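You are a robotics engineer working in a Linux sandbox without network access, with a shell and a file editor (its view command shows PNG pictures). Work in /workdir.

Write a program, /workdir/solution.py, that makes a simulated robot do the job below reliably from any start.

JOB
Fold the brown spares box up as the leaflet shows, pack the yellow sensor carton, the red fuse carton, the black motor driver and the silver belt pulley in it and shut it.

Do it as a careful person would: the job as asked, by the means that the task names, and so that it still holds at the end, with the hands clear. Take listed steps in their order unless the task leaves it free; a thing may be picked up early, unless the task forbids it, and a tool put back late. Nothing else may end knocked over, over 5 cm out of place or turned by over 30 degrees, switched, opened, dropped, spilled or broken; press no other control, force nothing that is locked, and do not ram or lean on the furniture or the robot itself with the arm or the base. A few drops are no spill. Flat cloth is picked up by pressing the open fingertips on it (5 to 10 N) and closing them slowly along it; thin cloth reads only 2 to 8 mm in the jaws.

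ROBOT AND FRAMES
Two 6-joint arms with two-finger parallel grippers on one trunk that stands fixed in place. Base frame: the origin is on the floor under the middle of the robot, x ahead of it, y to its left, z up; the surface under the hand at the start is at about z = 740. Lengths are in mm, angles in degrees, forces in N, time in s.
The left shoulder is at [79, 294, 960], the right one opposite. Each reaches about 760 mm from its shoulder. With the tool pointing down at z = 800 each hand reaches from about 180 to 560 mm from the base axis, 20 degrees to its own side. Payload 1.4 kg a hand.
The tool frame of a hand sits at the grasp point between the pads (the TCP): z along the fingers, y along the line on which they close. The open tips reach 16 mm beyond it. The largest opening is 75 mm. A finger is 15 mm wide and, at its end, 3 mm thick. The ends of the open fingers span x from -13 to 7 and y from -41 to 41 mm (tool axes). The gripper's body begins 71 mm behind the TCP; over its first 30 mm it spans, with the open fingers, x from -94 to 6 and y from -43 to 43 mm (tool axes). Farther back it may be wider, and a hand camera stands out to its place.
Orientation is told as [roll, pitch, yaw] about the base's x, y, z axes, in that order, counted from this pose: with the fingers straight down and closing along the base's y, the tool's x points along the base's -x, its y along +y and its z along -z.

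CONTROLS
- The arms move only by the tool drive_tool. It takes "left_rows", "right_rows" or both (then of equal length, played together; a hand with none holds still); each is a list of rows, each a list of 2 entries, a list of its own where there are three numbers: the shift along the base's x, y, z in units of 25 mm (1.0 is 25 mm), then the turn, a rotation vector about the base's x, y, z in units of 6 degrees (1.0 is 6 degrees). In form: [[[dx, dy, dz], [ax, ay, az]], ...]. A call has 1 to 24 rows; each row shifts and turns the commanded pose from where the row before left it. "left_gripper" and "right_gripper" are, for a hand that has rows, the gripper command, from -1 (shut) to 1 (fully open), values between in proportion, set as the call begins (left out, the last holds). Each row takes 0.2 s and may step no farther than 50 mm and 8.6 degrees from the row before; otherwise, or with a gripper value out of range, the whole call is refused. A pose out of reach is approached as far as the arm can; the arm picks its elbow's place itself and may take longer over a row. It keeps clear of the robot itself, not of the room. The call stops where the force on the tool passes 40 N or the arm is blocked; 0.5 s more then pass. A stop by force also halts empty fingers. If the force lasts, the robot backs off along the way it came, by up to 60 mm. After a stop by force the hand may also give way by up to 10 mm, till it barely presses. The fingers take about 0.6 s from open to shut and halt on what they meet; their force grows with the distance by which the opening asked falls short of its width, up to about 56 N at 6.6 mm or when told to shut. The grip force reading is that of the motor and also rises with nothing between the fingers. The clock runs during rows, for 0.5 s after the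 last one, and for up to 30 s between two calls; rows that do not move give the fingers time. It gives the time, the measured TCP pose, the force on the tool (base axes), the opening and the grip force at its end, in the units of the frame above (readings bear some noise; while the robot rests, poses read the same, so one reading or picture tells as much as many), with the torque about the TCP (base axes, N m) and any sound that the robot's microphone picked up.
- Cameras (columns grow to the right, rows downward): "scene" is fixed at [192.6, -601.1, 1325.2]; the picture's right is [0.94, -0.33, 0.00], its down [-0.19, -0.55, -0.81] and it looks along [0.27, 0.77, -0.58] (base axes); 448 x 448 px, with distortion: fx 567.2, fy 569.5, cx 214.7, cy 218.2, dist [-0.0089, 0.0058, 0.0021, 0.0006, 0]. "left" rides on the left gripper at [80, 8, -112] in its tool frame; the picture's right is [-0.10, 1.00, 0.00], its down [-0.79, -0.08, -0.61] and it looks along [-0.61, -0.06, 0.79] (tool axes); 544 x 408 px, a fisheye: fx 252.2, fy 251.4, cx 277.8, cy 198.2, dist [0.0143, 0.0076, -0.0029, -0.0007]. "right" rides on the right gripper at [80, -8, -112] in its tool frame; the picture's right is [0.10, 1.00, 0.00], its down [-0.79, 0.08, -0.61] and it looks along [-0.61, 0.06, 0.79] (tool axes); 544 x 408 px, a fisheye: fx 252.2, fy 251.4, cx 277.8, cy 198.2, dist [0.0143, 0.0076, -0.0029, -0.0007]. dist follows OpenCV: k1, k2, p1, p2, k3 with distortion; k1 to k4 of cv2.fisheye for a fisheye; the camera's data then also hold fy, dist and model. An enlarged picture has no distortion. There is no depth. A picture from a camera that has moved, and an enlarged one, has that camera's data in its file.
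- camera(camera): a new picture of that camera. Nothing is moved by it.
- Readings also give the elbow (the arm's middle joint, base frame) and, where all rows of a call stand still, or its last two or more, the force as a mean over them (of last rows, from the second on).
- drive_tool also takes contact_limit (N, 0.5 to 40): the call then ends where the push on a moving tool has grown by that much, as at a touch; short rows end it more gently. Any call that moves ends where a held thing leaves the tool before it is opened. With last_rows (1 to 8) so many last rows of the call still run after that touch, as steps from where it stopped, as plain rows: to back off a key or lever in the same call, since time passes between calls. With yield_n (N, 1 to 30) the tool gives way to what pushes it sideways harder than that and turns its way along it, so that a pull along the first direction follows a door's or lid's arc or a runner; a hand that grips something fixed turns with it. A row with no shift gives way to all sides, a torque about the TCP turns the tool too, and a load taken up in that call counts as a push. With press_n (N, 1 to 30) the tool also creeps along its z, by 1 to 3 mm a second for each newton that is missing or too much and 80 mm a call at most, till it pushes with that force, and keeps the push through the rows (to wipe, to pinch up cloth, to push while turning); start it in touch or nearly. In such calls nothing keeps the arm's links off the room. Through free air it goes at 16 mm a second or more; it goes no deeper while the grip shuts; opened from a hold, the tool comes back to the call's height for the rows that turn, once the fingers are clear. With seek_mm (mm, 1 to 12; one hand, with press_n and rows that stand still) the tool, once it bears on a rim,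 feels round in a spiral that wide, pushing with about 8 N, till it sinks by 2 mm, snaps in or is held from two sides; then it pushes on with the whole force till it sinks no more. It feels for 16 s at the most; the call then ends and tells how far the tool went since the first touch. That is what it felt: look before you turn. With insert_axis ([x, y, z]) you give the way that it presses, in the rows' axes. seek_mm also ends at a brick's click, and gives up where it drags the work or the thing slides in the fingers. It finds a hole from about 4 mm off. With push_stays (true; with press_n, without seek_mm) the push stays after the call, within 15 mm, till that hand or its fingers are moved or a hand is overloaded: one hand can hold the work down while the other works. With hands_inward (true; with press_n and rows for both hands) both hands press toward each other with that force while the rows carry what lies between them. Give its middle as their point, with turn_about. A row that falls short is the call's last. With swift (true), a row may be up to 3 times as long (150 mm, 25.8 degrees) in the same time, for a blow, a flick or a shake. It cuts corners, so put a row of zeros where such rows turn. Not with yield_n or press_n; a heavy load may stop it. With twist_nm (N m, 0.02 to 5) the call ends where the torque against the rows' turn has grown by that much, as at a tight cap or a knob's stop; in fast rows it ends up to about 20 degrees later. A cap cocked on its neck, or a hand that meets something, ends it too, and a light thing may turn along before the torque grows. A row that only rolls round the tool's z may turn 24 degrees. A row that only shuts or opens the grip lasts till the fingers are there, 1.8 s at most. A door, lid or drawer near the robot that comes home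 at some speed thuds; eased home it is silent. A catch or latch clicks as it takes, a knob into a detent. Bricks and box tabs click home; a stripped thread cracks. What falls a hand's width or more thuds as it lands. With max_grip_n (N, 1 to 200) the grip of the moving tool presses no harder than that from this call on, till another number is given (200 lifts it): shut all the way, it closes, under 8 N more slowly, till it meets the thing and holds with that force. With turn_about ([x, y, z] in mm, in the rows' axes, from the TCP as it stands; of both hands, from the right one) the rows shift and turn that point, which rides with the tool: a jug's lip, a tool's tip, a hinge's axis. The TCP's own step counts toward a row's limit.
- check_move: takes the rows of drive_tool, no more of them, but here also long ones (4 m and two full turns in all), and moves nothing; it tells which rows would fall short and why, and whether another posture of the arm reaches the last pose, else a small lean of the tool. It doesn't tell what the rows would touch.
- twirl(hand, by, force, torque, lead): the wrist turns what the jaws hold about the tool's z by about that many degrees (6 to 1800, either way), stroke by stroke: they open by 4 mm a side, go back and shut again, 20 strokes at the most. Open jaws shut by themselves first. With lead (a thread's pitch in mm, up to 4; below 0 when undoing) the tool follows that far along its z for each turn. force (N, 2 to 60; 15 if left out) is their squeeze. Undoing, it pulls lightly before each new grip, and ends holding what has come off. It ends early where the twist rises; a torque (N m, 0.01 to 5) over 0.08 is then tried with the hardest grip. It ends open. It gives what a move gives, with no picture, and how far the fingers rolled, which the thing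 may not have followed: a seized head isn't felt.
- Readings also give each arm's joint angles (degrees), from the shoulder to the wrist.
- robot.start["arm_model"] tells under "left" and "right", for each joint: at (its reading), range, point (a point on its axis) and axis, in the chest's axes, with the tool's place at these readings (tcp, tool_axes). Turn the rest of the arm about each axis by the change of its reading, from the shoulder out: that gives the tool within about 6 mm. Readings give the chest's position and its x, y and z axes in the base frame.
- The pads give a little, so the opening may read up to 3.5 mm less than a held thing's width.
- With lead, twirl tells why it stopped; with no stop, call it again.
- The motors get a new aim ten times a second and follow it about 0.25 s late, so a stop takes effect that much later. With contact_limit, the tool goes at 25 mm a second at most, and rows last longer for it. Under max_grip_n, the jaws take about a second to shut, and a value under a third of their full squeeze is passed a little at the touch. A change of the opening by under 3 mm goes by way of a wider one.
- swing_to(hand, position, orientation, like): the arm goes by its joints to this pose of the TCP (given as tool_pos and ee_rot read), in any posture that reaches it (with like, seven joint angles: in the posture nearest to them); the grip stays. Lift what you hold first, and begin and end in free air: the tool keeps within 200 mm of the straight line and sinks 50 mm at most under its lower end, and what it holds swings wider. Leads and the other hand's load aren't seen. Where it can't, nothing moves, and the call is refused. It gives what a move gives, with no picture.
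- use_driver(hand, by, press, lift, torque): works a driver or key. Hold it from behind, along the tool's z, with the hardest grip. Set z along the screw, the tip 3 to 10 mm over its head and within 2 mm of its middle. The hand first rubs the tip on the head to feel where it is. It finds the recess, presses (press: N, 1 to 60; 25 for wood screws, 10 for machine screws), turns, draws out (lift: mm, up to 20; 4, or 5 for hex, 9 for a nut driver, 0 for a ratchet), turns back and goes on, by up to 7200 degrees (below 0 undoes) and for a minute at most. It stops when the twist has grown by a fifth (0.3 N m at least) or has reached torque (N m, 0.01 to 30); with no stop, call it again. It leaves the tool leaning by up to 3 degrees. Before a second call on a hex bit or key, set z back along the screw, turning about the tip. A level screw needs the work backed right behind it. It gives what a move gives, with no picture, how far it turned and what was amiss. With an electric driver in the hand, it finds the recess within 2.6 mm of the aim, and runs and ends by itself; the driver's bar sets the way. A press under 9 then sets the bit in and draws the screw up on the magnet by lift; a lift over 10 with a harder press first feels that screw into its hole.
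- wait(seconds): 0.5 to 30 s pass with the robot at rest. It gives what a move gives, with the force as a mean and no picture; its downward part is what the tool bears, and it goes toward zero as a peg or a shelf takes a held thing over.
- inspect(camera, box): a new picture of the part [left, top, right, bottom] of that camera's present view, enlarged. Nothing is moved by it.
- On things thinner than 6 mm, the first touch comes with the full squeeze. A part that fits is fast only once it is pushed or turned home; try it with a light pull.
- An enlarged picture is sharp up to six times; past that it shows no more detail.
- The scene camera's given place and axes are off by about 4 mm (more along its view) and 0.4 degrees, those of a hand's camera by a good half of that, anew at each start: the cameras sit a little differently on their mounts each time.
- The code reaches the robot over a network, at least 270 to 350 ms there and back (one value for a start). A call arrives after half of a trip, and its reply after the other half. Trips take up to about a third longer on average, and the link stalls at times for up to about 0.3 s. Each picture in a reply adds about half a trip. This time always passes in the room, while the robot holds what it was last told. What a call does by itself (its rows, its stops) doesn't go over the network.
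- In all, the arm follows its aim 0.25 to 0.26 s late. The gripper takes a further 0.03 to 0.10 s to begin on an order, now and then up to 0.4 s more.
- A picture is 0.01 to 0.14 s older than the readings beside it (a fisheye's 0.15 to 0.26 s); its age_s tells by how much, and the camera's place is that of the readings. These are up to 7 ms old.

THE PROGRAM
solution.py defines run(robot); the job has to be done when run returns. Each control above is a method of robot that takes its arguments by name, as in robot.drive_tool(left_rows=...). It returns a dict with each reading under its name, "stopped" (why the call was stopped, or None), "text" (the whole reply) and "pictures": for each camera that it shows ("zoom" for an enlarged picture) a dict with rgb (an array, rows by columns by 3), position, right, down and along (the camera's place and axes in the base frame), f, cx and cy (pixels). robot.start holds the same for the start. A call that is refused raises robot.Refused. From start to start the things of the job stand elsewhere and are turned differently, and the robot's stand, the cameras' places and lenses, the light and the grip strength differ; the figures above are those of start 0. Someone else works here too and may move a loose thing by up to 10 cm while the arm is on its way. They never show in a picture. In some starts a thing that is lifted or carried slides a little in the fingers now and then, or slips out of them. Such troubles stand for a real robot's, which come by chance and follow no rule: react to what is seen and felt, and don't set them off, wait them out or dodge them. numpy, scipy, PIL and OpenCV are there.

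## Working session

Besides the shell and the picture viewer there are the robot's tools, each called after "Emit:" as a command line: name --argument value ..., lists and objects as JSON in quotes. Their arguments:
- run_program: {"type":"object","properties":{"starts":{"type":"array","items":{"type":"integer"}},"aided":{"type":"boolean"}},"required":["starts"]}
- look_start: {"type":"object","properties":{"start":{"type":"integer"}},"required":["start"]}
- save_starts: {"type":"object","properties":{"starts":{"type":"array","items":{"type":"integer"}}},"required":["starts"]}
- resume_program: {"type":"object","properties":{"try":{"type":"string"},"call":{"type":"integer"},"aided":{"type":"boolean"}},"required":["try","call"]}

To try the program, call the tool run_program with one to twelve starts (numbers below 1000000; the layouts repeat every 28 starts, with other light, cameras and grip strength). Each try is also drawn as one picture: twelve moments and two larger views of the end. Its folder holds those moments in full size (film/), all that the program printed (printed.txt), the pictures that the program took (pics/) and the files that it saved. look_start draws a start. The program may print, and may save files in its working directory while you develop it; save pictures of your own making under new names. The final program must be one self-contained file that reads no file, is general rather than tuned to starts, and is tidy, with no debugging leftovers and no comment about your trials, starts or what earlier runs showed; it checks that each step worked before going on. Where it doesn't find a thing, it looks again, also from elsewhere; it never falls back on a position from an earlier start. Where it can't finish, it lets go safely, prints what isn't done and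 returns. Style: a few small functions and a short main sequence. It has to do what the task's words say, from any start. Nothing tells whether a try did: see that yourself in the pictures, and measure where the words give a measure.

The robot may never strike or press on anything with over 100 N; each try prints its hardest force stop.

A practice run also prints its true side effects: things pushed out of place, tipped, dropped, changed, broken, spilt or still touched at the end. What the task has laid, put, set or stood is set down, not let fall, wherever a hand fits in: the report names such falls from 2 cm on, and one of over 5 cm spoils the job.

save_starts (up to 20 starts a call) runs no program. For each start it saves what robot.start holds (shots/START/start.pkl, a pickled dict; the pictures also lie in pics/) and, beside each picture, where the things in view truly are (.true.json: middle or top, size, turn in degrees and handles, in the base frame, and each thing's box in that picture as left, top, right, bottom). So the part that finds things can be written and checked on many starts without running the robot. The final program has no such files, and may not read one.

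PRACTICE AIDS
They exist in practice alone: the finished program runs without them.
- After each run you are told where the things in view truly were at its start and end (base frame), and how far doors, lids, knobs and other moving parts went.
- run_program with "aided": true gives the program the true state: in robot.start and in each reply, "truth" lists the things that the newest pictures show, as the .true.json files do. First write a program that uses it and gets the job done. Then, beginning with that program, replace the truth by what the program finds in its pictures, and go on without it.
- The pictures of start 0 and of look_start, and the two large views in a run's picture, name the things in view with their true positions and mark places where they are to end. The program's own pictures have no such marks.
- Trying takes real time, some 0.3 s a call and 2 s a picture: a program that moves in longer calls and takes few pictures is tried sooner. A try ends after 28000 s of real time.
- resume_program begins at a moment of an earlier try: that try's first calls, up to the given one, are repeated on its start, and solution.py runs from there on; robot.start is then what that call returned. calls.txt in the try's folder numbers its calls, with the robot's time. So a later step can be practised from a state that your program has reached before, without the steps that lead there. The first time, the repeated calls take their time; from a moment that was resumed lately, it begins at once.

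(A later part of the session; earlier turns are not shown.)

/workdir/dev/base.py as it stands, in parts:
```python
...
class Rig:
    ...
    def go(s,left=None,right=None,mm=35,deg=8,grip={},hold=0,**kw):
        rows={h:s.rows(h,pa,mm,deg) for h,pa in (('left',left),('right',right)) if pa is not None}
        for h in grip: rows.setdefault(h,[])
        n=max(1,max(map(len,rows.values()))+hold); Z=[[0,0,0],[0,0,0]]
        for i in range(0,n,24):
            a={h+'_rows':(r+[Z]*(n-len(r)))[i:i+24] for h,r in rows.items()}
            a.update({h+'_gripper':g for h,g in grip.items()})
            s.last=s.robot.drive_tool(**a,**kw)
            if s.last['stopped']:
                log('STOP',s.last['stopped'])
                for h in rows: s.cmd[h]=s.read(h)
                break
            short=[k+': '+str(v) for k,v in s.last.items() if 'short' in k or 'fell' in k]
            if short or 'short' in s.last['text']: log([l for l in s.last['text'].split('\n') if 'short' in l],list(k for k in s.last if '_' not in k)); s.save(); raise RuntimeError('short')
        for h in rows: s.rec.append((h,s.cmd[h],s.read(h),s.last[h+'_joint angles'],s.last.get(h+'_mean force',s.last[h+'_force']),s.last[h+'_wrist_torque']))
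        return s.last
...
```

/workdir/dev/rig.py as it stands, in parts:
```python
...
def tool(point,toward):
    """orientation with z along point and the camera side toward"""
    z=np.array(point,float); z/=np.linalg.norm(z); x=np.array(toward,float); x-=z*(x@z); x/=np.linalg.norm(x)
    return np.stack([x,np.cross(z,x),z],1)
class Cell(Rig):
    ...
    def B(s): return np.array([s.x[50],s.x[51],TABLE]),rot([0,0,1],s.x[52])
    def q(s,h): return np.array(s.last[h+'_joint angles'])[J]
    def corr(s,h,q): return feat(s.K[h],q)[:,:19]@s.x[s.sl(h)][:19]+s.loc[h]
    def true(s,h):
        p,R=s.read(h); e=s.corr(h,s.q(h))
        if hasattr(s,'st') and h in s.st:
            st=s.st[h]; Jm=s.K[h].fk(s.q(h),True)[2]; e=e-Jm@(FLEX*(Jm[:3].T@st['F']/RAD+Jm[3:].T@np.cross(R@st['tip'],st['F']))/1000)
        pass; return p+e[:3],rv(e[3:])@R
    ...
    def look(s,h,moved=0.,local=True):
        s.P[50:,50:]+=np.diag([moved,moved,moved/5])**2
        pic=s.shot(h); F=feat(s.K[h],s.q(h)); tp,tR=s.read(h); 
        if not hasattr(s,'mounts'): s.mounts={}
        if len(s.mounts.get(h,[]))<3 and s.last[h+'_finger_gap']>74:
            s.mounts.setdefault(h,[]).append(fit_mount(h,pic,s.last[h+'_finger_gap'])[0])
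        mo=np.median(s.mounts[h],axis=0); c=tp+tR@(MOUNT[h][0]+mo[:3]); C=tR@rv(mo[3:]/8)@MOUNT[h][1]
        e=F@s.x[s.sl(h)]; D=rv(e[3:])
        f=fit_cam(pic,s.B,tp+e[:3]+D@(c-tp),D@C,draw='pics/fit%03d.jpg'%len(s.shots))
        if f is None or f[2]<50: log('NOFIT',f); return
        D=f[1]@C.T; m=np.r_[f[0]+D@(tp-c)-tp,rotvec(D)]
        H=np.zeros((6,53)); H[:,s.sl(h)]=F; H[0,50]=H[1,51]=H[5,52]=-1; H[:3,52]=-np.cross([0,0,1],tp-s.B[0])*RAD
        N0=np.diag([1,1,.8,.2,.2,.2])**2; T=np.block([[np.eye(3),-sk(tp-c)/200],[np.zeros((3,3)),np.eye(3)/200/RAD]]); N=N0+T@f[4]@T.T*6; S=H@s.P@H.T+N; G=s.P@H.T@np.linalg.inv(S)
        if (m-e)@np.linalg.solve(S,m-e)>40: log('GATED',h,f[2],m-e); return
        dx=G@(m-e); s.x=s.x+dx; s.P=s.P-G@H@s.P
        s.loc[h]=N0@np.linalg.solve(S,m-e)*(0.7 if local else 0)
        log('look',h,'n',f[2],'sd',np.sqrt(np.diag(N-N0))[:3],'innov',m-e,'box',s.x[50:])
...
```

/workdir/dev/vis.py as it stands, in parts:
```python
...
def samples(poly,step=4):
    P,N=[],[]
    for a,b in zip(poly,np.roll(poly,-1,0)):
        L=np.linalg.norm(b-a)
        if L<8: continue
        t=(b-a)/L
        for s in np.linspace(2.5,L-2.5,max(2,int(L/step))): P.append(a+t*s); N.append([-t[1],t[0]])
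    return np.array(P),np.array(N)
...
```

```bash
cd /workdir; cat > tmp/col.py <<'E'
import pickle,numpy as np,cv2
np.set_printoptions(precision=2,suppress=True,linewidth=200)
ims=[]
for n in range(14):
    st=pickle.load(open(f'shots/{n}/start.pkl','rb')); s=''
    for c in ('left','right'):
        a=cv2.GaussianBlur(st['pictures'][c]['rgb'].astype('f4'),(0,0),1)+3
        r,b=np.log(a[...,0]/a[...,1]),np.log(a[...,2]/a[...,1])
        mat=(r<-.12)&(a[...,1]>40); card=(r>.1)&(r<.5)&(b<-.12)&(b>-.7)&(a[...,1]>30)
        fin=np.zeros_like(mat); fin[370:400,120:160]=1; fin[370:400,400:430]=1
        f=lambda m:np.array([np.median(r[m]),np.median(b[m]),np.median(a[...,1][m])]) if m.sum()>300 else None
        s+=f' | {f(mat)} {f(card)} {f(fin)}'
        ims.append(cv2.resize(st['pictures'][c]['rgb'],None,fx=.4,fy=.4,interpolation=cv2.INTER_AREA))
    print(n,s.replace('  ',' '))
cv2.imwrite('tmp/a.png',np.vstack([np.hstack(ims[i:i+7]) for i in range(0,28,7)])[...,::-1])
E
python3 tmp/col.py
```

```text
0  | [-0.36 -0.1 91.51] [ 0.11 -0.22 90.85] [ -0.06  0.02 161.42] | [ -0.25 -0.16 113.36] [ 0.21 -0.29 89.61] [ 0.01 -0.  254.01]
1  | [-0.32 -0.16 72.45] [ 0.15 -0.28 68.96] [ -0.01 -0.06 103.72] | [-0.24 -0.19 95.38] [ 0.22 -0.31 80.9 ] [ 0.03  0.  229.89]
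2  | [ -0.25 -0.14 100.43] [ 0.21 -0.26 95.4 ] [ 0.02  0.  246.35] | [-0.29 -0.15 87.25] [ 0.16 -0.27 70.94] [ -0.02  0.01 218.17]
3  | [ -0.32 -0.15 108.01] [ 0.15 -0.27 100.69] [ -0.02 -0.03 194.58] | [-0.31 -0.09 92.07] [ 0.15 -0.22 70.95] [ -0.03  0.07 198.91]
4  | [-0.3 -0.19 85.52] [ 0.16 -0.31 83.47] [ -0.01 -0.06 154.65] | [ -0.26 -0.2 108.31] [ 0.2 -0.33 87.2 ] [ 0.04 -0.07 158.64]
5  | [-0.23 -0.19 85.34] [ 0.24 -0.31 80.9 ] [ 0.01  0.02 202.4 ] | [ -0.22 -0.18 123.57] [ 0.23 -0.3 98.32] [ 0.05 -0.04 194.43]
6  | [ -0.32 -0.09 117.4 ] [ 0.15 -0.21 112.11] [ -0.02  0.03 204.87] | [ -0.32 -0.09 115.57] [ 0.14 -0.21 106.15] [ -0.01  0.  257.54]
7  | [-0.29 -0.14 99.61] [ 0.17 -0.26 98.32] [ 0.01 -0.03 130.45] | [ -0.31 -0.13 127.9 ] [ 0.15 -0.25 118.28] [ -0.04  0.03 234.85]
8  | [-0.23 -0.17 89.16] [ 0.22 -0.29 87.7 ] [ 0.02  0.03 240.09] | [ -0.28 -0.13 121.44] [ 0.18 -0.26 102.64] [ -0.02  0.05 244.7 ]
9  | [-0.24 -0.17 80.54] [ 0.23 -0.29 83.79] [ 0.04 -0.01 216.7 ] | [ -0.23 -0.17 115.4 ] [ 0.22 -0.29 102.45] [ 0.  -0. 257.5]
10  | [-0.27 -0.19 85.42] [ 0.19 -0.31 78.68] [ 0.01  0.01 210.13] | [ -0.31 -0.12 110.82] [ 0.15 -0.24 87.44] [ -0.01 -0.01 149.3 ]
11  | [-0.31 -0.11 80.57] [ 0.16 -0.23 79.71] [ -0.01  0.01 120.5 ] | [ -0.32 -0.09 110.75] [ 0.14 -0.21 83.67] [ -0.02  0.02 174.05]
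12  | [-0.3 -0.17 90.74] [ 0.17 -0.29 89.3 ] [ -0.02 -0.  227.65] | [ -0.24 -0.18 122.65] [ 0.21 -0.29 104.49] [ 0.05 -0.05 177.81]
13  | [-0.27 -0.15 94.68] [ 0.2 -0.26 95.06] [ 0.03 -0.02 141.26] | [ -0.28 -0.14 110.68] [ 0.18 -0.27 96.27] [ 0.02 -0.04 167.6 ]
```

View /workdir/tmp/a.png

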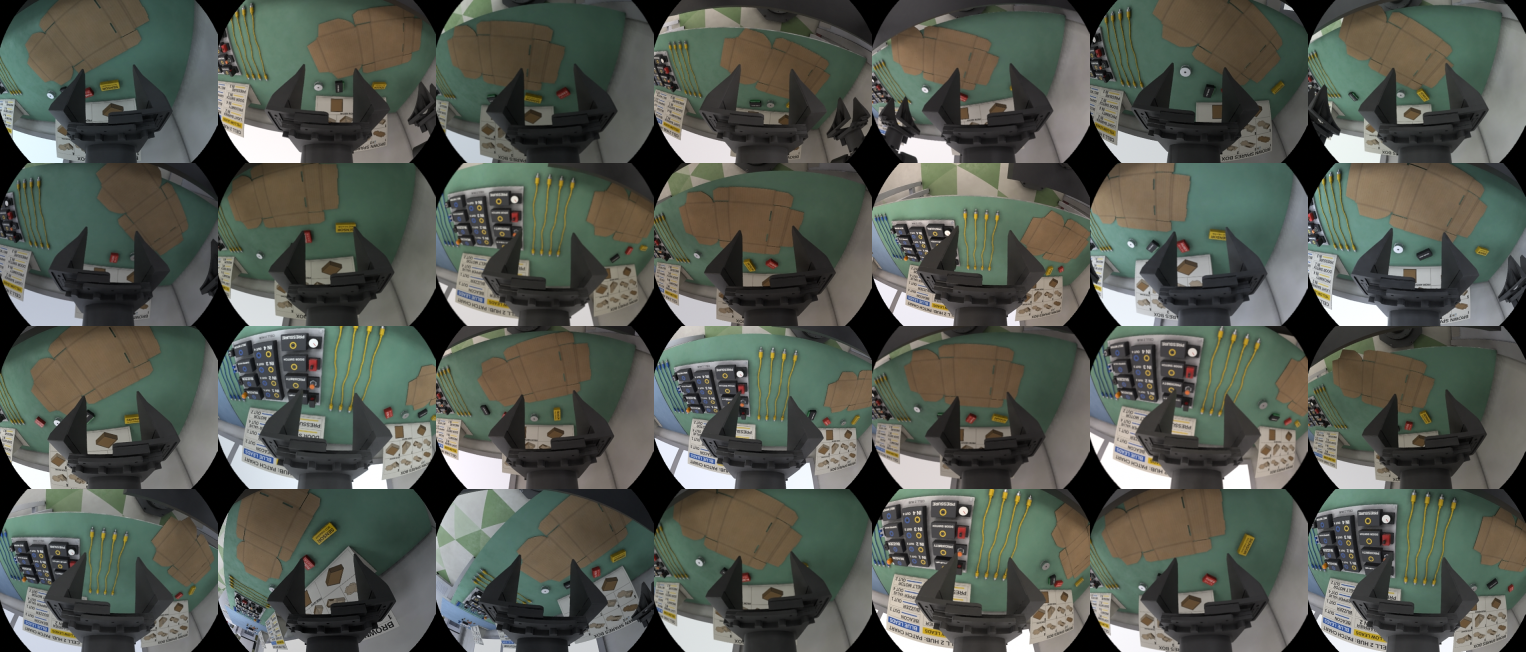

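```bash
cd /workdir; mkdir -p src; cat > src/a_geometry.py <<'E'
"""Folds the spares box as its leaflet shows, packs the four parts in it and shuts it.

Lengths are in mm, angles in degrees, forces in N.  The box frame has its origin on the mat under
the middle of the box's floor, u toward the far side wall, v toward the front wall and z up.
"""
from collections import namedtuple

import cv2
import numpy as np

RAD = np.pi / 180
TABLE = 740.0
CARD = 3.0
HANDS = ("left", "right")
U, V, UP = np.eye(3)
DOWNWARD = np.diag([-1.0, 1.0, -1.0])


class Trouble(Exception):
    """A step did not go as planned."""


def turn(vector):
    """Rotation matrix of a rotation vector."""
    return cv2.Rodrigues(np.asarray(vector, float) * RAD)[0]


def turn_of(matrix):
    """Rotation vector of a rotation matrix."""
    return cv2.Rodrigues(matrix)[0].ravel() / RAD


def unit(vector):
    return vector / (np.linalg.norm(vector, axis=-1, keepdims=True) + 1e-12)


def skew(vector):
    return np.cross(np.eye(3), vector)


def stance(azimuth, pitch=0.0, roll=0.0):
    """Tool axes with the camera toward azimuth, leaning that way by pitch and to its right by roll."""
    return turn(UP * azimuth) @ turn(U * roll) @ turn(V * pitch) @ np.diag([1.0, -1.0, -1.0])


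# ---------------------------------------------------------------------------- the blank

Panel = namedtuple("Panel", "parent hinge outward outline")


def blank_panels():
    """The panels of the flat blank, parents first; outlines run anticlockwise."""
    def symmetric(half):
        return half + [(-u, v) for u, v in half[::-1]]

    inner = [(80.8, 134.3), (77.2, 182), (64, 182), (61.5, 185), (30.5, 185), (28, 182)]
    panels = {
        "floor": Panel(None, 0, U, symmetric([(84, -76.6), (84, 76.7)])),
        "front wall": Panel("floor", 76.7, V, symmetric([(85, 76.7), (85, 127.5)])),
        "wall top": Panel("front wall", 127.5, V, symmetric([(81, 127.5), (81, 134.3)])),
        "inner wall": Panel("wall top", 134.3, V, symmetric(inner)),
        "back wall": Panel("floor", 76.6, -V, symmetric([(83.4, -127.4), (83.4, -76.6)])),
        "lid": Panel("back wall", 127.4, -V, symmetric([(79.5, -270), (79.5, -127.4)])),
        "flap": Panel("lid", 270, -V, symmetric([(62.2, -311.2), (74, -270)])),
    }
    for end, sign in (("far", 1), ("near", -1)):
        def mirrored(*points):
            return [(sign * u, v) for u, v in points][::sign]

        side = end + " side"
        panels[side] = Panel("floor", 84, sign * U, mirrored((84, -73), (134.5, -73), (134.5, 73), (84, 73)))
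        panels[end + " front ear"] = Panel(
            side, 73.2, V, mirrored((87, 73.2), (132.3, 73.2), (132.3, 112), (121.7, 132), (87, 132)))
        panels[end + " back ear"] = Panel(
            side, 73.2, -V, mirrored((87.3, -130.7), (122, -130.7), (132.3, -111), (132.3, -73.2), (87.3, -73.2)))
        panels[end + " wing"] = Panel("lid", 79, sign * U, mirrored(
            (79, -263), (121.9, -245), (121.7, -179.5), (113, -162.3), (104.6, -149.6), (95.6, -139.8),
            (87.9, -134.6), (79, -133)))
    return panels


PANELS = blank_panels()
NAMES = list(PANELS)


def lineage(name):
    return [] if name is None else [name] + lineage(PANELS[name].parent)


CARRIED_BY = np.array([[crease in lineage(name) for crease in NAMES] for name in NAMES])
HINGES = np.array([p.outward * p.hinge + UP * CARD / 2 for p in PANELS.values()])
HINGE_AXES = np.array([np.cross(p.outward, UP) for p in PANELS.values()])


def folded(angles):
    """Turn and shift that take each panel from the flat blank to its place at these crease angles."""
    turns, shifts = [np.eye(3)], [np.zeros(3)]
    for k, name in enumerate(NAMES[1:], 1):
        parent = NAMES.index(PANELS[name].parent)
        turns.append(turns[parent] @ turn(HINGE_AXES[k] * angles[k]))
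        shifts.append(shifts[parent] + (turns[parent] - turns[k]) @ HINGES[k])
    return np.array(turns), np.array(shifts)


def outline_points(step, corners):
    """Points along the panels' rims in the card's mid-plane, their outward normals and their panels."""
    points, normals, owners = [], [], []
    for k, panel in enumerate(PANELS.values()):
        ring = np.c_[panel.outline, np.full(len(panel.outline), CARD / 2)]
        for a, b in zip(ring, np.roll(ring, -1, 0)):
            length, along = np.linalg.norm(b - a), unit(b - a)
            if corners:
                places = np.arange(0, length, step)
            else:
                places = np.linspace(2.5, length - 2.5, int(length / step)) if length > 8 else []
            points += [a + along * s for s in places]
            normals += [np.cross(along, UP)] * len(places)
            owners += [k] * len(places)
    return np.array(points), np.array(normals), np.array(owners)


RIM = outline_points(4, corners=False)
CONTOUR = outline_points(16, corners=True)
E
cat > src/b_camera.py <<'E'


# ---------------------------------------------------------------------------- pictures

MAT_HUE = np.array([-0.28, -0.15])
CARD_HUE = np.array([0.185, -0.27])
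MOUNTS = {"left": (np.array([79.51, 7.66, -111.65]), turn([-28.43, -31.36, 91.76])),
          "right": (np.array([79.13, -7.76, -111.92]), turn([-30.57, -27.71, 81.09]))}


def sample(image, pixels, mode=cv2.INTER_LINEAR):
    pixels = pixels.astype("f4")
    return cv2.remap(image, pixels[..., 0], pixels[..., 1], mode)


def peak(values, places, half_width):
    """Place and height of each row's highest peak, between samples."""
    rows, best = np.arange(len(values)), values.argmax(1)
    near = np.clip(best[:, None] + np.arange(-half_width, half_width + 1), 0, values.shape[1] - 1)
    weights = np.maximum(values[rows[:, None], near], 0) ** 2 + 1e-12
    return (places[near] * weights).sum(1) / weights.sum(1), values[rows, best]


def robust_step(slopes, gaps, scale, stiffness, pull, looseness=1.0):
    """Step that closes the gaps, outliers aside, against a spring; also the stiffness after it."""
    step = np.zeros(slopes.shape[1])
    for _ in range(5):
        weights = 1 / (scale ** 2 + (gaps - slopes @ step) ** 2) / looseness
        total = stiffness + slopes.T @ (slopes * weights[:, None])
        step = np.linalg.solve(total, slopes.T @ (weights * gaps) + stiffness @ pull)
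    return step, total


class View:
    """A hand camera's picture, with its colour cast taken out by the mat's green."""

    def __init__(self, picture, cast=None):
        self.lens = picture
        self.rgb = cv2.GaussianBlur(picture["rgb"].astype("f4"), (0, 0), 0.7) + 3
        hue = np.log(self.rgb[..., [0, 2]] / self.rgb[..., [1]])
        lit = self.rgb.max(-1) > 22
        if cast is None:
            green = lit & (np.linalg.norm(hue - MAT_HUE, axis=-1) < 0.17)
            cast = np.median(hue[green], axis=0) - MAT_HUE if green.sum() > 2000 else np.zeros(2)
        self.cast, self.hue = cast, (hue - cast).astype("f4")
        self.red = np.where(lit, self.hue[..., 0], 0).astype("f4")
        self.mat = lit & (np.linalg.norm(self.hue - MAT_HUE, axis=-1) < 0.15)
        self.card = lit & (np.linalg.norm(self.hue - CARD_HUE - [0.06, -0.08], axis=-1) < 0.22)
        self.tone = (self.card.astype("f4") - self.mat)[::2, ::2].copy()
        self.place = self.axes = None

    def pixels(self, points):
        """Where points show in the fisheye picture."""
        local = (points - self.place) @ self.axes
        off_axis = np.hypot(local[..., 0], local[..., 1]) + 1e-9
        angle = np.minimum(np.arctan2(off_axis, local[..., 2]), 1.7)
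        bent = angle * np.polyval([*self.lens["dist"][::-1], 1], angle ** 2) / off_axis
        return local[..., :2] * bent[..., None] * [self.lens["f"], self.lens["fy"]] + [self.lens["cx"], self.lens["cy"]]

    def across(self, points, normals, tangents):
        """Pixels of rim points, the rim's normals there and how far a shift of a point moves it along them."""
        pixels = self.pixels(points)
        slopes = np.stack([self.pixels(points + 0.1 * axis) - pixels for axis in np.eye(3)], -1) / 0.1
        outward = unit(np.einsum("nij,nj->ni", slopes, tangents)) @ [[0, 1], [-1, 0]]
        outward *= np.sign(np.einsum("ni,nij,nj->n", outward, slopes, normals))[:, None]
        return pixels, outward, np.einsum("ni,nij->nj", outward, slopes)

    def shape(self, points, owners):
        """Half-size mask of the outlines through these points."""
        mask = np.zeros(self.tone.shape, "u1")
        pixels = np.round(self.pixels(points) * 8).astype("i4")
        for outline in np.split(pixels, np.flatnonzero(np.diff(owners)) + 1):
            cv2.fillPoly(mask, [outline], 1, shift=4)
        return mask

    def card_edges(self, pixels, outward, reach):
        """How far out from each pixel the card gives way to the mat, and whether it does."""
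        steps = np.arange(-reach - 3, reach + 3.01, 0.5)
        red = sample(self.red, pixels[:, None] + outward[:, None] * steps[:, None])
        drop = (red[:, 5:-7] - red[:, 7:-5]) * ((red[:, :-12] > 0.07) & (red[:, :-12] < 0.6) & (red[:, 12:] < -0.14))
        gaps, height = peak(drop, steps[6:-6], 2)
        return gaps, height > 0.04


def camera_mount(hand, view):
    """The camera's true place and axes on the tool, from the outline of the open fingers."""
    depth = 13.5 - 6 * np.arange(10)
    outer = np.c_[np.full(10, 6.6), [40.27, 41.38, 42.43, 43.48, 44.58, 46.69, 49.17, 51.72, 54.18, 56.7], depth]
    inner = np.r_[[[4.1, 37.7, 15.5], [0.1, 37.67, 15.5], [-3.9, 37.7, 15.5]],
                  np.c_[-7.4 - 4.5 * np.arange(7), [37.83, 37.65, 37.48, 37.61, 37.75, 37.96, 38.1], depth[:7]]]
    finger = (np.r_[outer, inner, [[6.0, 38.8, 15.5]]], np.array([V] * 10 + [-V] * 10 + [U]),
              np.r_[np.gradient(outer, axis=0), np.gradient(inner, axis=0), [V]])
    points, normals, tangents = (np.r_[part, part * [1, -1, 1]] for part in finger)
    place, axes = MOUNTS[hand]
    change = np.zeros(6)
    for reach in (12, 8, 5, 3, 2, 2):
        view.place, view.axes = place + change[:3], turn(change[3:]) @ axes
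        pixels, outward, slopes = view.across(points, normals, tangents)
        steps = np.arange(-reach - 1, reach + 1.01, 0.25)
        rgb = sample(view.rgb, pixels[:, None] + outward[:, None] * steps[:, None], cv2.INTER_CUBIC)
        grey = (np.ptp(rgb[:, :-8], axis=-1) < 25) & (rgb[:, :-8].max(-1) < 110)
        brighter = rgb[:, 6:-2].max(-1) > rgb[:, 2:-6].max(-1)
        gaps, _ = peak(np.linalg.norm(rgb[:, 6:-2] - rgb[:, 2:-6], axis=-1) * brighter * (grey + 0.2), steps[4:-4], 4)
        slopes = -np.c_[slopes, np.cross(points - view.place, slopes) * RAD]
        change += robust_step(slopes, gaps, max(0.5, reach / 6), np.diag([0.25] * 3 + [16.0] * 3), -change)[0]
    return change
E
cat > src/c_arm.py <<'E'


# ---------------------------------------------------------------------------- the arms

JOINTS = [0, 1, 3, 4, 5, 6]
SERVO = np.array([80, 80, 80, 10, 10, 10]) * RAD      # N m per degree of lag
FRICTION = np.array([0.3, 1.1, 0.9, 0.7, 0.6, 0.6])   # lag of a moving joint
FLEX = np.array([0.05, 0.05, 0.05, 0.7, 1.05, 0])     # degrees per N m that the readings miss

# What makes a reading differ from the truth: joint offsets, the shoulder's pose, sag, link lengths,
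# a remainder that changes from pose to pose, and the camera's mount.
FAULT_SPREAD = np.array([1, 1.5, 1.5, 3, 2, 3, 6, 6, 6, 1.2, 1.2, 0.3, 0.1, 0.1, 0.2, 0.2, 2, 2, 2,
                         1, 1, 0.8, 0.2, 0.2, 0.2, 0.3, 0.3, 0.3, 0.2, 0.2, 0.2])
FAULT_MEAN = np.r_[np.zeros(14), 0.7, 1.05, np.zeros(15)]
REMAINDER, OF_TOOL = np.arange(19, 25), 25

Way = namedtuple("Way", "point axes tip force pace", defaults=((0, 0, 15.5), (0, 0, 0), 30))
Way.__doc__ = "The tool's point tip goes to point (box frame) by pace mm a row, and pushes with force."


class Arm:
    """An arm's kinematics, and the commands that make its soft joints give a true pose and force."""

    def __init__(self, hand, start):
        model, chest = start["arm_model"][hand], np.array([0, 0, 960.0])
        self.hand = hand
        self.zero, self.limits = np.array(model["at"])[JOINTS], np.array(model["range"])[JOINTS]
        self.pivots, self.axes = np.array(model["point"])[JOINTS] + chest, unit(np.array(model["axis"])[JOINTS])
        self.tool = np.array(model["tcp"]) + chest, turn(turn_of(np.array(model["tool_axes"]).T))
        self.mounts, self.cast = [], None
        self.command = self.goal = self.joints = self.lag = None

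    def forward(self, joints):
        """Tool place and axes, their rates per joint and the joints' pivots."""
        spin, shift, axes, pivots = np.eye(3), np.zeros(3), [], []
        for axis, pivot, angle in zip(self.axes, self.pivots, joints - self.zero):
            axes.append(spin @ axis)
            pivots.append(spin @ pivot + shift)
            spin = spin @ turn(axis * angle)
            shift = pivots[-1] - spin @ pivot
        place, axes, pivots = spin @ self.tool[0] + shift, np.array(axes), np.array(pivots)
        return place, spin @ self.tool[1], np.r_[np.cross(axes, place - pivots).T * RAD, axes.T], pivots

    def inverse(self, place, axes, joints=None):
        """Joint angles for a pose as the arm reads it, or None."""
        if joints is None:
            reach = place - self.pivots[0]
            joints = np.array([np.arctan2(reach[1], reach[0]) / RAD * self.axes[0, 2], 40, 90, 50, 90, 0])
        for _ in range(40):
            now, now_axes, rates, _ = self.forward(joints)
            miss = np.r_[place - now, turn_of(axes @ now_axes.T)]
            if np.abs(miss).max() < 0.05:
                return joints
            step = np.linalg.solve(rates.T @ rates + 0.01 * np.eye(6), rates.T @ miss)
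            joints = joints + step * min(1, 25 / np.abs(step).max())
        return None

    def slack(self, joints):
        """Distance of the joint that is nearest to an end of its range."""
        return -99 if joints is None else np.minimum(joints - self.limits[:, 0], self.limits[:, 1] - joints).min()

    def fault_effects(self, joints):
        """Shift and turn of the tool per unit of each fault."""
        place, axes, rates, pivots = self.forward(joints)
        masses = [pivots[2], pivots[3], place - axes @ [44, 0, 100]]
        loads = [sum(np.cross(m - pivots[k], -0.0118 * UP) @ rates[3:, k] for m in masses[min(k - 1, 2):])
                 for k in range(1, 5)]
        links = np.c_[unit(pivots[2] - pivots[1]), unit(pivots[3] - pivots[2]), rates[3:, 1]]
        none, same = np.zeros((3, 3)), np.eye(3)
        return np.hstack([rates, np.block([[same, skew(pivots[0] - place) * RAD], [none, same]]),
                          rates[:, 1:5] * loads, np.r_[links, none], np.eye(6),
                          np.block([[axes, skew(axes @ MOUNTS[self.hand][0]) @ axes * RAD], [none, axes]])])

    def true_pose(self, joints, faults):
        place, axes = self.forward(joints)[:2]
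        error = self.fault_effects(joints)[:, :OF_TOOL] @ faults[:OF_TOOL]
        return place + error[:3], turn(error[3:]) @ axes

    def settings(self, place, axes, tip, force, faults):
        """Command that takes the tool on to a true pose, pushing with force at tip."""
        joints = self.joints
        for _ in range(2):
            error = self.fault_effects(joints)[:, :OF_TOOL] @ faults[:OF_TOOL]
            joints = self.inverse(place - error[:3], turn(-error[3:]) @ axes, joints)
            if joints is None:
                raise Trouble(f"the {self.hand} hand cannot reach {place.round()}")
        torques = self.forward(joints)[2].T @ np.r_[force / RAD, np.cross(axes @ tip, force)] / 1000
        self.lag = np.clip(self.lag + (joints - self.joints) * FRICTION * 4, -FRICTION, FRICTION)
        self.joints = joints
        wanted = joints + torques * (1 / SERVO + FLEX) + self.lag
        if self.slack(wanted) < 0.3:
            raise Trouble(f"the {self.hand} hand cannot reach {place.round()}")
        return self.forward(wanted)[:2]

    def rows_to(self, place, axes):
        """Rows of drive_tool from the present command to a new one."""
        shift, spin = place - self.command[0], turn_of(axes @ self.command[1].T)
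        count = int(max(np.linalg.norm(shift) / 49, np.linalg.norm(spin) / 8.5)) + 1
        self.command = place, axes
        return [[(shift / count / 25).tolist(), (spin / count / 6).tolist()]] * count

    def rows(self, ways, origin, frame, faults):
        """Rows of drive_tool that follow ways given in a frame."""
        rows = []
        for way in ways:
            place, axes, force = self.goal
            tip = np.array(way.tip, float)
            start, end, push = place + axes @ tip, origin + frame @ way.point, frame @ way.force
            spin = turn_of(frame @ way.axes @ axes.T)
            count = 1 + int(max(np.linalg.norm(end - start) / way.pace, np.linalg.norm(spin) / 7,
                                np.linalg.norm((push - force) / [2, 2, 5])))
            for part in np.arange(1, count + 1) / count:
                tilted = turn(spin * part) @ axes
                self.goal = start + (end - start) * part - tilted @ tip, tilted, force + (push - force) * part
                rows += self.rows_to(*self.settings(*self.goal[:2], tip, self.goal[2], faults))
        return rows
E
cat > src/d_cell.py <<'E'


# ---------------------------------------------------------------------------- robot and box together

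FAULTS = {"left": np.arange(31), "right": np.arange(31, 62)}
POSE = np.arange(62, 65)
ANGLES = np.arange(65, 65 + len(NAMES))


def box_frame(state):
    x, y, yaw = state[POSE]
    return np.array([x, y, TABLE]), turn(UP * yaw)


def placed(state, points, owners):
    """Base-frame places of points of the flat blank, and the panels' turns and shifts."""
    origin, frame = box_frame(state)
    turns, shifts = folded(state[ANGLES])
    turns, shifts = frame @ turns, shifts @ frame.T + origin
    return np.einsum("nij,nj->ni", turns[owners], points) + shifts[owners], turns, shifts


def box_shape(view, state):
    return view.shape(placed(state, CONTOUR[0], CONTOUR[2])[0], CONTOUR[2])


def overlap(view, state):
    """Card-coloured less mat-coloured pixels within the box's outline."""
    return float((box_shape(view, state) * view.tone).sum())


def climb(score, start, steps):
    """Pattern search for the highest score."""
    best, top = start, score(start)
    for size in (1, 0.5, 0.25, 0.125):
        for _ in range(12):
            trials = [best + sign * size * step for step in steps for sign in (1, -1)]
            scores = [score(trial) for trial in trials]
            if max(scores) <= top:
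                break
            best, top = trials[int(np.argmax(scores))], max(scores)
    return best, top


def rim_gaps(view, state, reach):
    """Misses of the box's visible rim, and their rates per camera shift and turn and per box state."""
    points, turns, shifts = placed(state, RIM[0], RIM[2])
    normals, faces = np.einsum("nij,nj->ni", turns[RIM[2]], RIM[1]), turns[RIM[2], :, 2]
    sight = view.place - points
    points = points - faces * (np.sign((sight * normals).sum(1) * (sight * faces).sum(1)) * CARD / 2)[:, None]
    pixels, outward, slopes = view.across(points, normals, np.cross(faces, normals))
    beyond = sample(box_shape(view, state), (pixels + 5 * outward)[:, None] / 2, cv2.INTER_NEAREST)[:, 0]
    gaps, found = view.card_edges(pixels, outward, reach)
    use = found & (beyond == 0)
    points, slopes = points[use], slopes[use]
    hinges = np.einsum("kij,kj->ki", turns, HINGES) + shifts
    swings = np.cross(np.einsum("kij,kj->ki", turns, HINGE_AXES), points[:, None] - hinges)
    by_angle = np.einsum("nki,ni->nk", swings, slopes) * CARRIED_BY[RIM[2][use]] * RAD
    by_yaw = np.cross(points - box_frame(state)[0], slopes)[:, 2] * RAD
    return gaps[use], -np.c_[slopes, np.cross(points - view.place, slopes) * RAD], np.c_[slopes[:, :2], by_yaw, by_angle]


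class Cell:
    """The robot, with one running estimate of its arms' faults, the box's pose and its crease angles."""

    def __init__(self, robot):
        self.robot, self.reply = robot, robot.start
        self.arms = {hand: Arm(hand, robot.start) for hand in HANDS}
        self.state = np.r_[FAULT_MEAN, FAULT_MEAN, 350, 50, 0, np.zeros(len(NAMES))]
        self.doubt = np.diag(np.r_[FAULT_SPREAD, FAULT_SPREAD, 200, 200, 90, np.full(len(NAMES), 0.01)] ** 2)
        for hand in HANDS:
            self.resume(hand)

    def joints(self, hand):
        return np.array(self.reply[hand + "_joint angles"])[JOINTS]

    def gap(self, hand):
        return self.reply[hand + "_finger_gap"]

    def tip(self, hand, tip=(0, 0, 15.5)):
        """Where a point of the tool is in the box frame."""
        place, axes = self.arms[hand].true_pose(self.joints(hand), self.state[FAULTS[hand]])
        origin, frame = box_frame(self.state)
        return (place + axes @ tip - origin) @ frame

    def resume(self, hand, command=None):
        """Goes on from where the arm is."""
        arm = self.arms[hand]
        arm.joints, arm.lag = self.joints(hand), np.zeros(6)
        arm.command = command or arm.forward(arm.joints)[:2]
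        arm.goal = *arm.true_pose(arm.joints, self.state[FAULTS[hand]]), np.zeros(3)

    def move(self, ways, gaps=None, hold=1, frame=None):
        """Takes the hands along their ways together; gaps are finger openings."""
        frame, gaps = frame or box_frame(self.state), gaps or {}
        rows = {hand: self.arms[hand].rows(ways.get(hand, []), *frame, self.state[FAULTS[hand]])
                for hand in HANDS if hand in ways or hand in gaps}
        count = max(map(len, rows.values())) + hold
        still = [[[0, 0, 0], [0, 0, 0]]] * count
        for first in range(0, count, 24):
            call = {hand + "_rows": (own + still)[:count][first:first + 24] for hand, own in rows.items()}
            call.update({hand + "_gripper": min(gap, 75) / 37.5 - 1 for hand, gap in gaps.items()})
            self.reply = self.robot.drive_tool(**call)
            if self.reply["stopped"] or "short" in self.reply["text"]:
                raise Trouble(self.reply["stopped"] or "a move fell short")

    def angle(self, name):
        return self.state[ANGLES[NAMES.index(name)]]

    def expect(self, name, angle, spread=6.0):
        """Notes that a crease has been worked and should now stand near this angle."""
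        index = ANGLES[NAMES.index(name)]
        self.forget([index], [angle], [spread])

    def forget(self, indices, values, spreads):
        self.state[indices] = values
        self.doubt[indices, :] = self.doubt[:, indices] = 0
        self.doubt[indices, indices] = np.square(spreads)

    def aim_camera(self, hand, view, state):
        """Sets the view's camera pose; returns its shift and turn per unit of each fault."""
        arm, joints = self.arms[hand], self.joints(hand)
        mount = np.median(arm.mounts, axis=0) if arm.mounts else np.zeros(6)
        place, axes = arm.forward(joints)[:2]
        effects = arm.fault_effects(joints)
        error = effects @ state[FAULTS[hand]]
        axes = turn(error[3:]) @ axes
        stalk = axes @ (MOUNTS[hand][0] + mount[:3])
        view.place, view.axes = place + error[:3] + stalk, axes @ turn(mount[3:]) @ MOUNTS[hand][1]
        return np.r_[effects[:3] - skew(stalk) @ effects[3:] * RAD, effects[3:]]

    def view(self, hand):
        arm = self.arms[hand]
        view = View(self.robot.camera(camera=hand)["pictures"][hand], arm.cast)
        arm.cast = view.cast
        if len(arm.mounts) < 5 and self.gap(hand) > 74.5:
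            arm.mounts.append(camera_mount(hand, view))
        self.forget(FAULTS[hand][REMAINDER], 0, FAULT_SPREAD[REMAINDER])
        self.aim_camera(hand, view, self.state)
        return view

    def fit(self, hand, view, guess):
        """Fits the estimate to the box's rim in a view; returns how many rim points agree."""
        stiffness, state = np.linalg.inv(self.doubt), guess.copy()
        for reach in (24, 16, 10, 6, 4, 3, 3):
            by_fault = self.aim_camera(hand, view, state)
            gaps, by_camera, by_box = rim_gaps(view, state, reach)
            slopes = np.zeros((len(gaps), len(state)))
            slopes[:, FAULTS[hand]], slopes[:, POSE[0]:] = by_camera @ by_fault, by_box
            step, total = robust_step(slopes, gaps, max(0.5, reach / 5), stiffness, self.state - state, looseness=6)
            state += step
        agreeing, change = int((np.abs(gaps - slopes @ step) < 1).sum()), state - self.state
        if agreeing < 30 or change @ stiffness @ change > 60:
            agreeing = 0
        else:
            self.state, self.doubt = state, np.linalg.inv(total)
        self.aim_camera(hand, view, self.state)
        return agreeing

    def look(self, hand, creases=(), drift=1.0):
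        """Finds the box anew in a hand's picture, with no trust in the named creases' angles."""
        view, axes = self.view(hand), np.eye(len(self.state))
        self.doubt[POSE, POSE] += np.square([drift, drift, drift / 3])
        for name in creases:
            change = axes[ANGLES[NAMES.index(name)]]
            angles = np.arange(0, 151, 5) - self.angle(name)
            best = max(angles, key=lambda a: overlap(view, self.state + change * a) - 0.5 * abs(a))
            self.expect(name, self.angle(name) + best, 8)
        guess, _ = climb(lambda s: overlap(view, s) - 8 * np.linalg.norm((s - self.state)[POSE] * [1, 1, 3]),
                         self.state, axes[POSE] * [[24], [24], [8]])
        if np.linalg.norm((guess - self.state)[POSE] * [1, 1, 3]) > 12:
            self.forget(POSE, guess[POSE], [20, 20, 8])
        view.agreeing = self.fit(hand, view, self.state)
        return view

    def find_blank(self, hand):
        """Searches a hand's picture for the flat blank, wherever it lies."""
        view, axes = self.view(hand), np.eye(len(self.state))
        seeds = []
        for yaw in range(-180, 180, 30):
            for y in (-150, 50, 250):
                seed = self.state.copy()
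                seed[POSE] = 340, y, yaw
                seeds.append(climb(lambda s: overlap(view, s), seed, axes[POSE] * [[60], [60], [20]]))
        guess = max(seeds, key=lambda seed: seed[1])[0]
        self.forget(POSE, guess[POSE], [40, 40, 15])
        view.agreeing = self.fit(hand, view, self.state)
        return view
E
cat > build.sh <<'E'
#!/bin/bash
cat /workdir/src/[a-z]_*.py > /workdir/dev/core.py
E
chmod +x build.sh; ./build.sh
cat > dev/dbg.py <<'E'
import pickle, time, re, numpy as np, cv2
from core import *
import core
np.set_printoptions(precision=1,suppress=True,linewidth=200)
def log(*a):
    with open('log.txt','a') as f: print(*a,file=f)
def overlay(view,state,path=None,scale=1.5):
    im=cv2.resize(view.lens['rgb'][...,::-1],None,fx=scale,fy=scale)
    for y in view.pixels(placed(state,RIM[0],RIM[2])[0]): cv2.circle(im,tuple(int(c) for c in (y+.5)*scale),0,(255,255,0),-1)
    if path: cv2.imwrite(path,im)
    return im
E
cat > tmp/t1.py <<'E'
import sys,json; sys.path.insert(0,'dev')
from dbg import *
class R:
    def __init__(s,st): s.start=st
    def camera(s,camera): return s.start
ims=[]
for n in range(14):
    st=pickle.load(open(f'shots/{n}/start.pkl','rb')); c=Cell(R(st)); t0=time.time()
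    tr=[t for f in ('scene','left','right') for t in json.load(open(f'shots/{n}/pics/000_{f}.true.json'))['things'] if t['name']=='brown spares box'][0]
    h=max(HANDS,key=lambda h:View(st['pictures'][h]).card.sum()); o=[x for x in HANDS if x!=h][0]
    v=c.find_blank(h); a=overlay(v,c.state,scale=.5); p=c.state[POSE].copy(); t1=time.time(); w=c.look(o); ims+=[a,overlay(w,c.state,scale=.5)]
    T=np.r_[tr['centre'][:2],(tr['yaw']%360)-180]
    print(n,h,v.agreeing,w.agreeing,p-T,c.state[POSE]-T,c.arms[h].mounts[0],'%.1f %.1f'%(t1-t0,time.time()-t1))
cv2.imwrite('tmp/a.png',np.vstack([np.hstack(ims[i:i+4]) for i in range(0,16,4)]))
E
python3 tmp/t1.py
```

```text
0 left 265 300 [-2.5 -3.6  2.7] [-0.8 -5.7  2.7] [ 2.   4.6 -2.4 -0.2 -0.2 -0.1] 2.1 0.1
1 left 319 280 [-11.1  -4.   -2.7] [-2.3  0.4 -0.7] [-1.8 -1.6  2.  -0.2 -0.1  0.1] 2.0 0.1
2 right 238 266 [-3.1 -1.8  0.4] [ 1.7 -0.6  1.9] [-0.6  3.4 -1.1 -0.1 -0.1 -0.2] 1.8 0.1
3 left 252 226 [-2.1 -2.6 -0.8] [ 9.9 -1.9 -3. ] [-1.8 -1.2  0.5 -0.3 -0.   0.3] 1.7 0.1
4 left 265 218 [-4.2  2.8 -0.6] [ 6.6 -8.9 -0.8] [ 0.   1.  -2.4  0.  -0.  -0.1] 1.1 0.1
5 left 307 300 [ 0.5 -5.5 -1.9] [-9.4  1.6  1.7] [-2.8 -1.7  0.7  0.1 -0.  -0. ] 1.5 0.1
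6 right 251 195 [2.1 0.5 0.3] [ 4.6  0.6 -0.4] [ 1.1  1.3  1.1 -0.2  0.1 -0. ] 1.1 0.1
7 left 245 132 [-19.4  -2.2  -2. ] [-2.5 -1.2  0.9] [-1.2  0.8  4.2 -0.1  0.  -0. ] 1.3 0.1
8 left 316 218 [ 3.5 -3.5 -4.8] [-9.1 -0.5  1.6] [ 1.  -0.8 -2.   0.   0.1  0. ] 1.1 0.1
9 left 327 172 [ 5.9 -1.4 -0.8] [33.1 -1.5 -1.2] [ 5.   1.8 -4.2 -0.1  0.1  0.1] 1.5 0.1
10 left 269 257 [-6.3 -1.6  0.3] [ 19.7 -10.6  -2.7] [ 1.2 -2.1 -3.4 -0.1 -0.1  0.2] 1.8 0.1
11 right 234 254 [20.5 -3.3 -1.3] [-1.3  2.5 -1.9] [ 1.3  0.9  2.9  0.   0.  -0.1] 1.3 0.1
12 left 235 180 [ 8.6 -0.8 -0.7] [22.1 -6.2 -3.7] [-1.2 -0.5 -3.2 -0.2 -0.   0.1] 1.7 0.1
13 left 240 179 [ 0.7 -2.6  2.9] [-4.6 -3.2  0.2] [-0.2 -0.3  0.4 -0.   0.   0. ] 1.2 0.1
```

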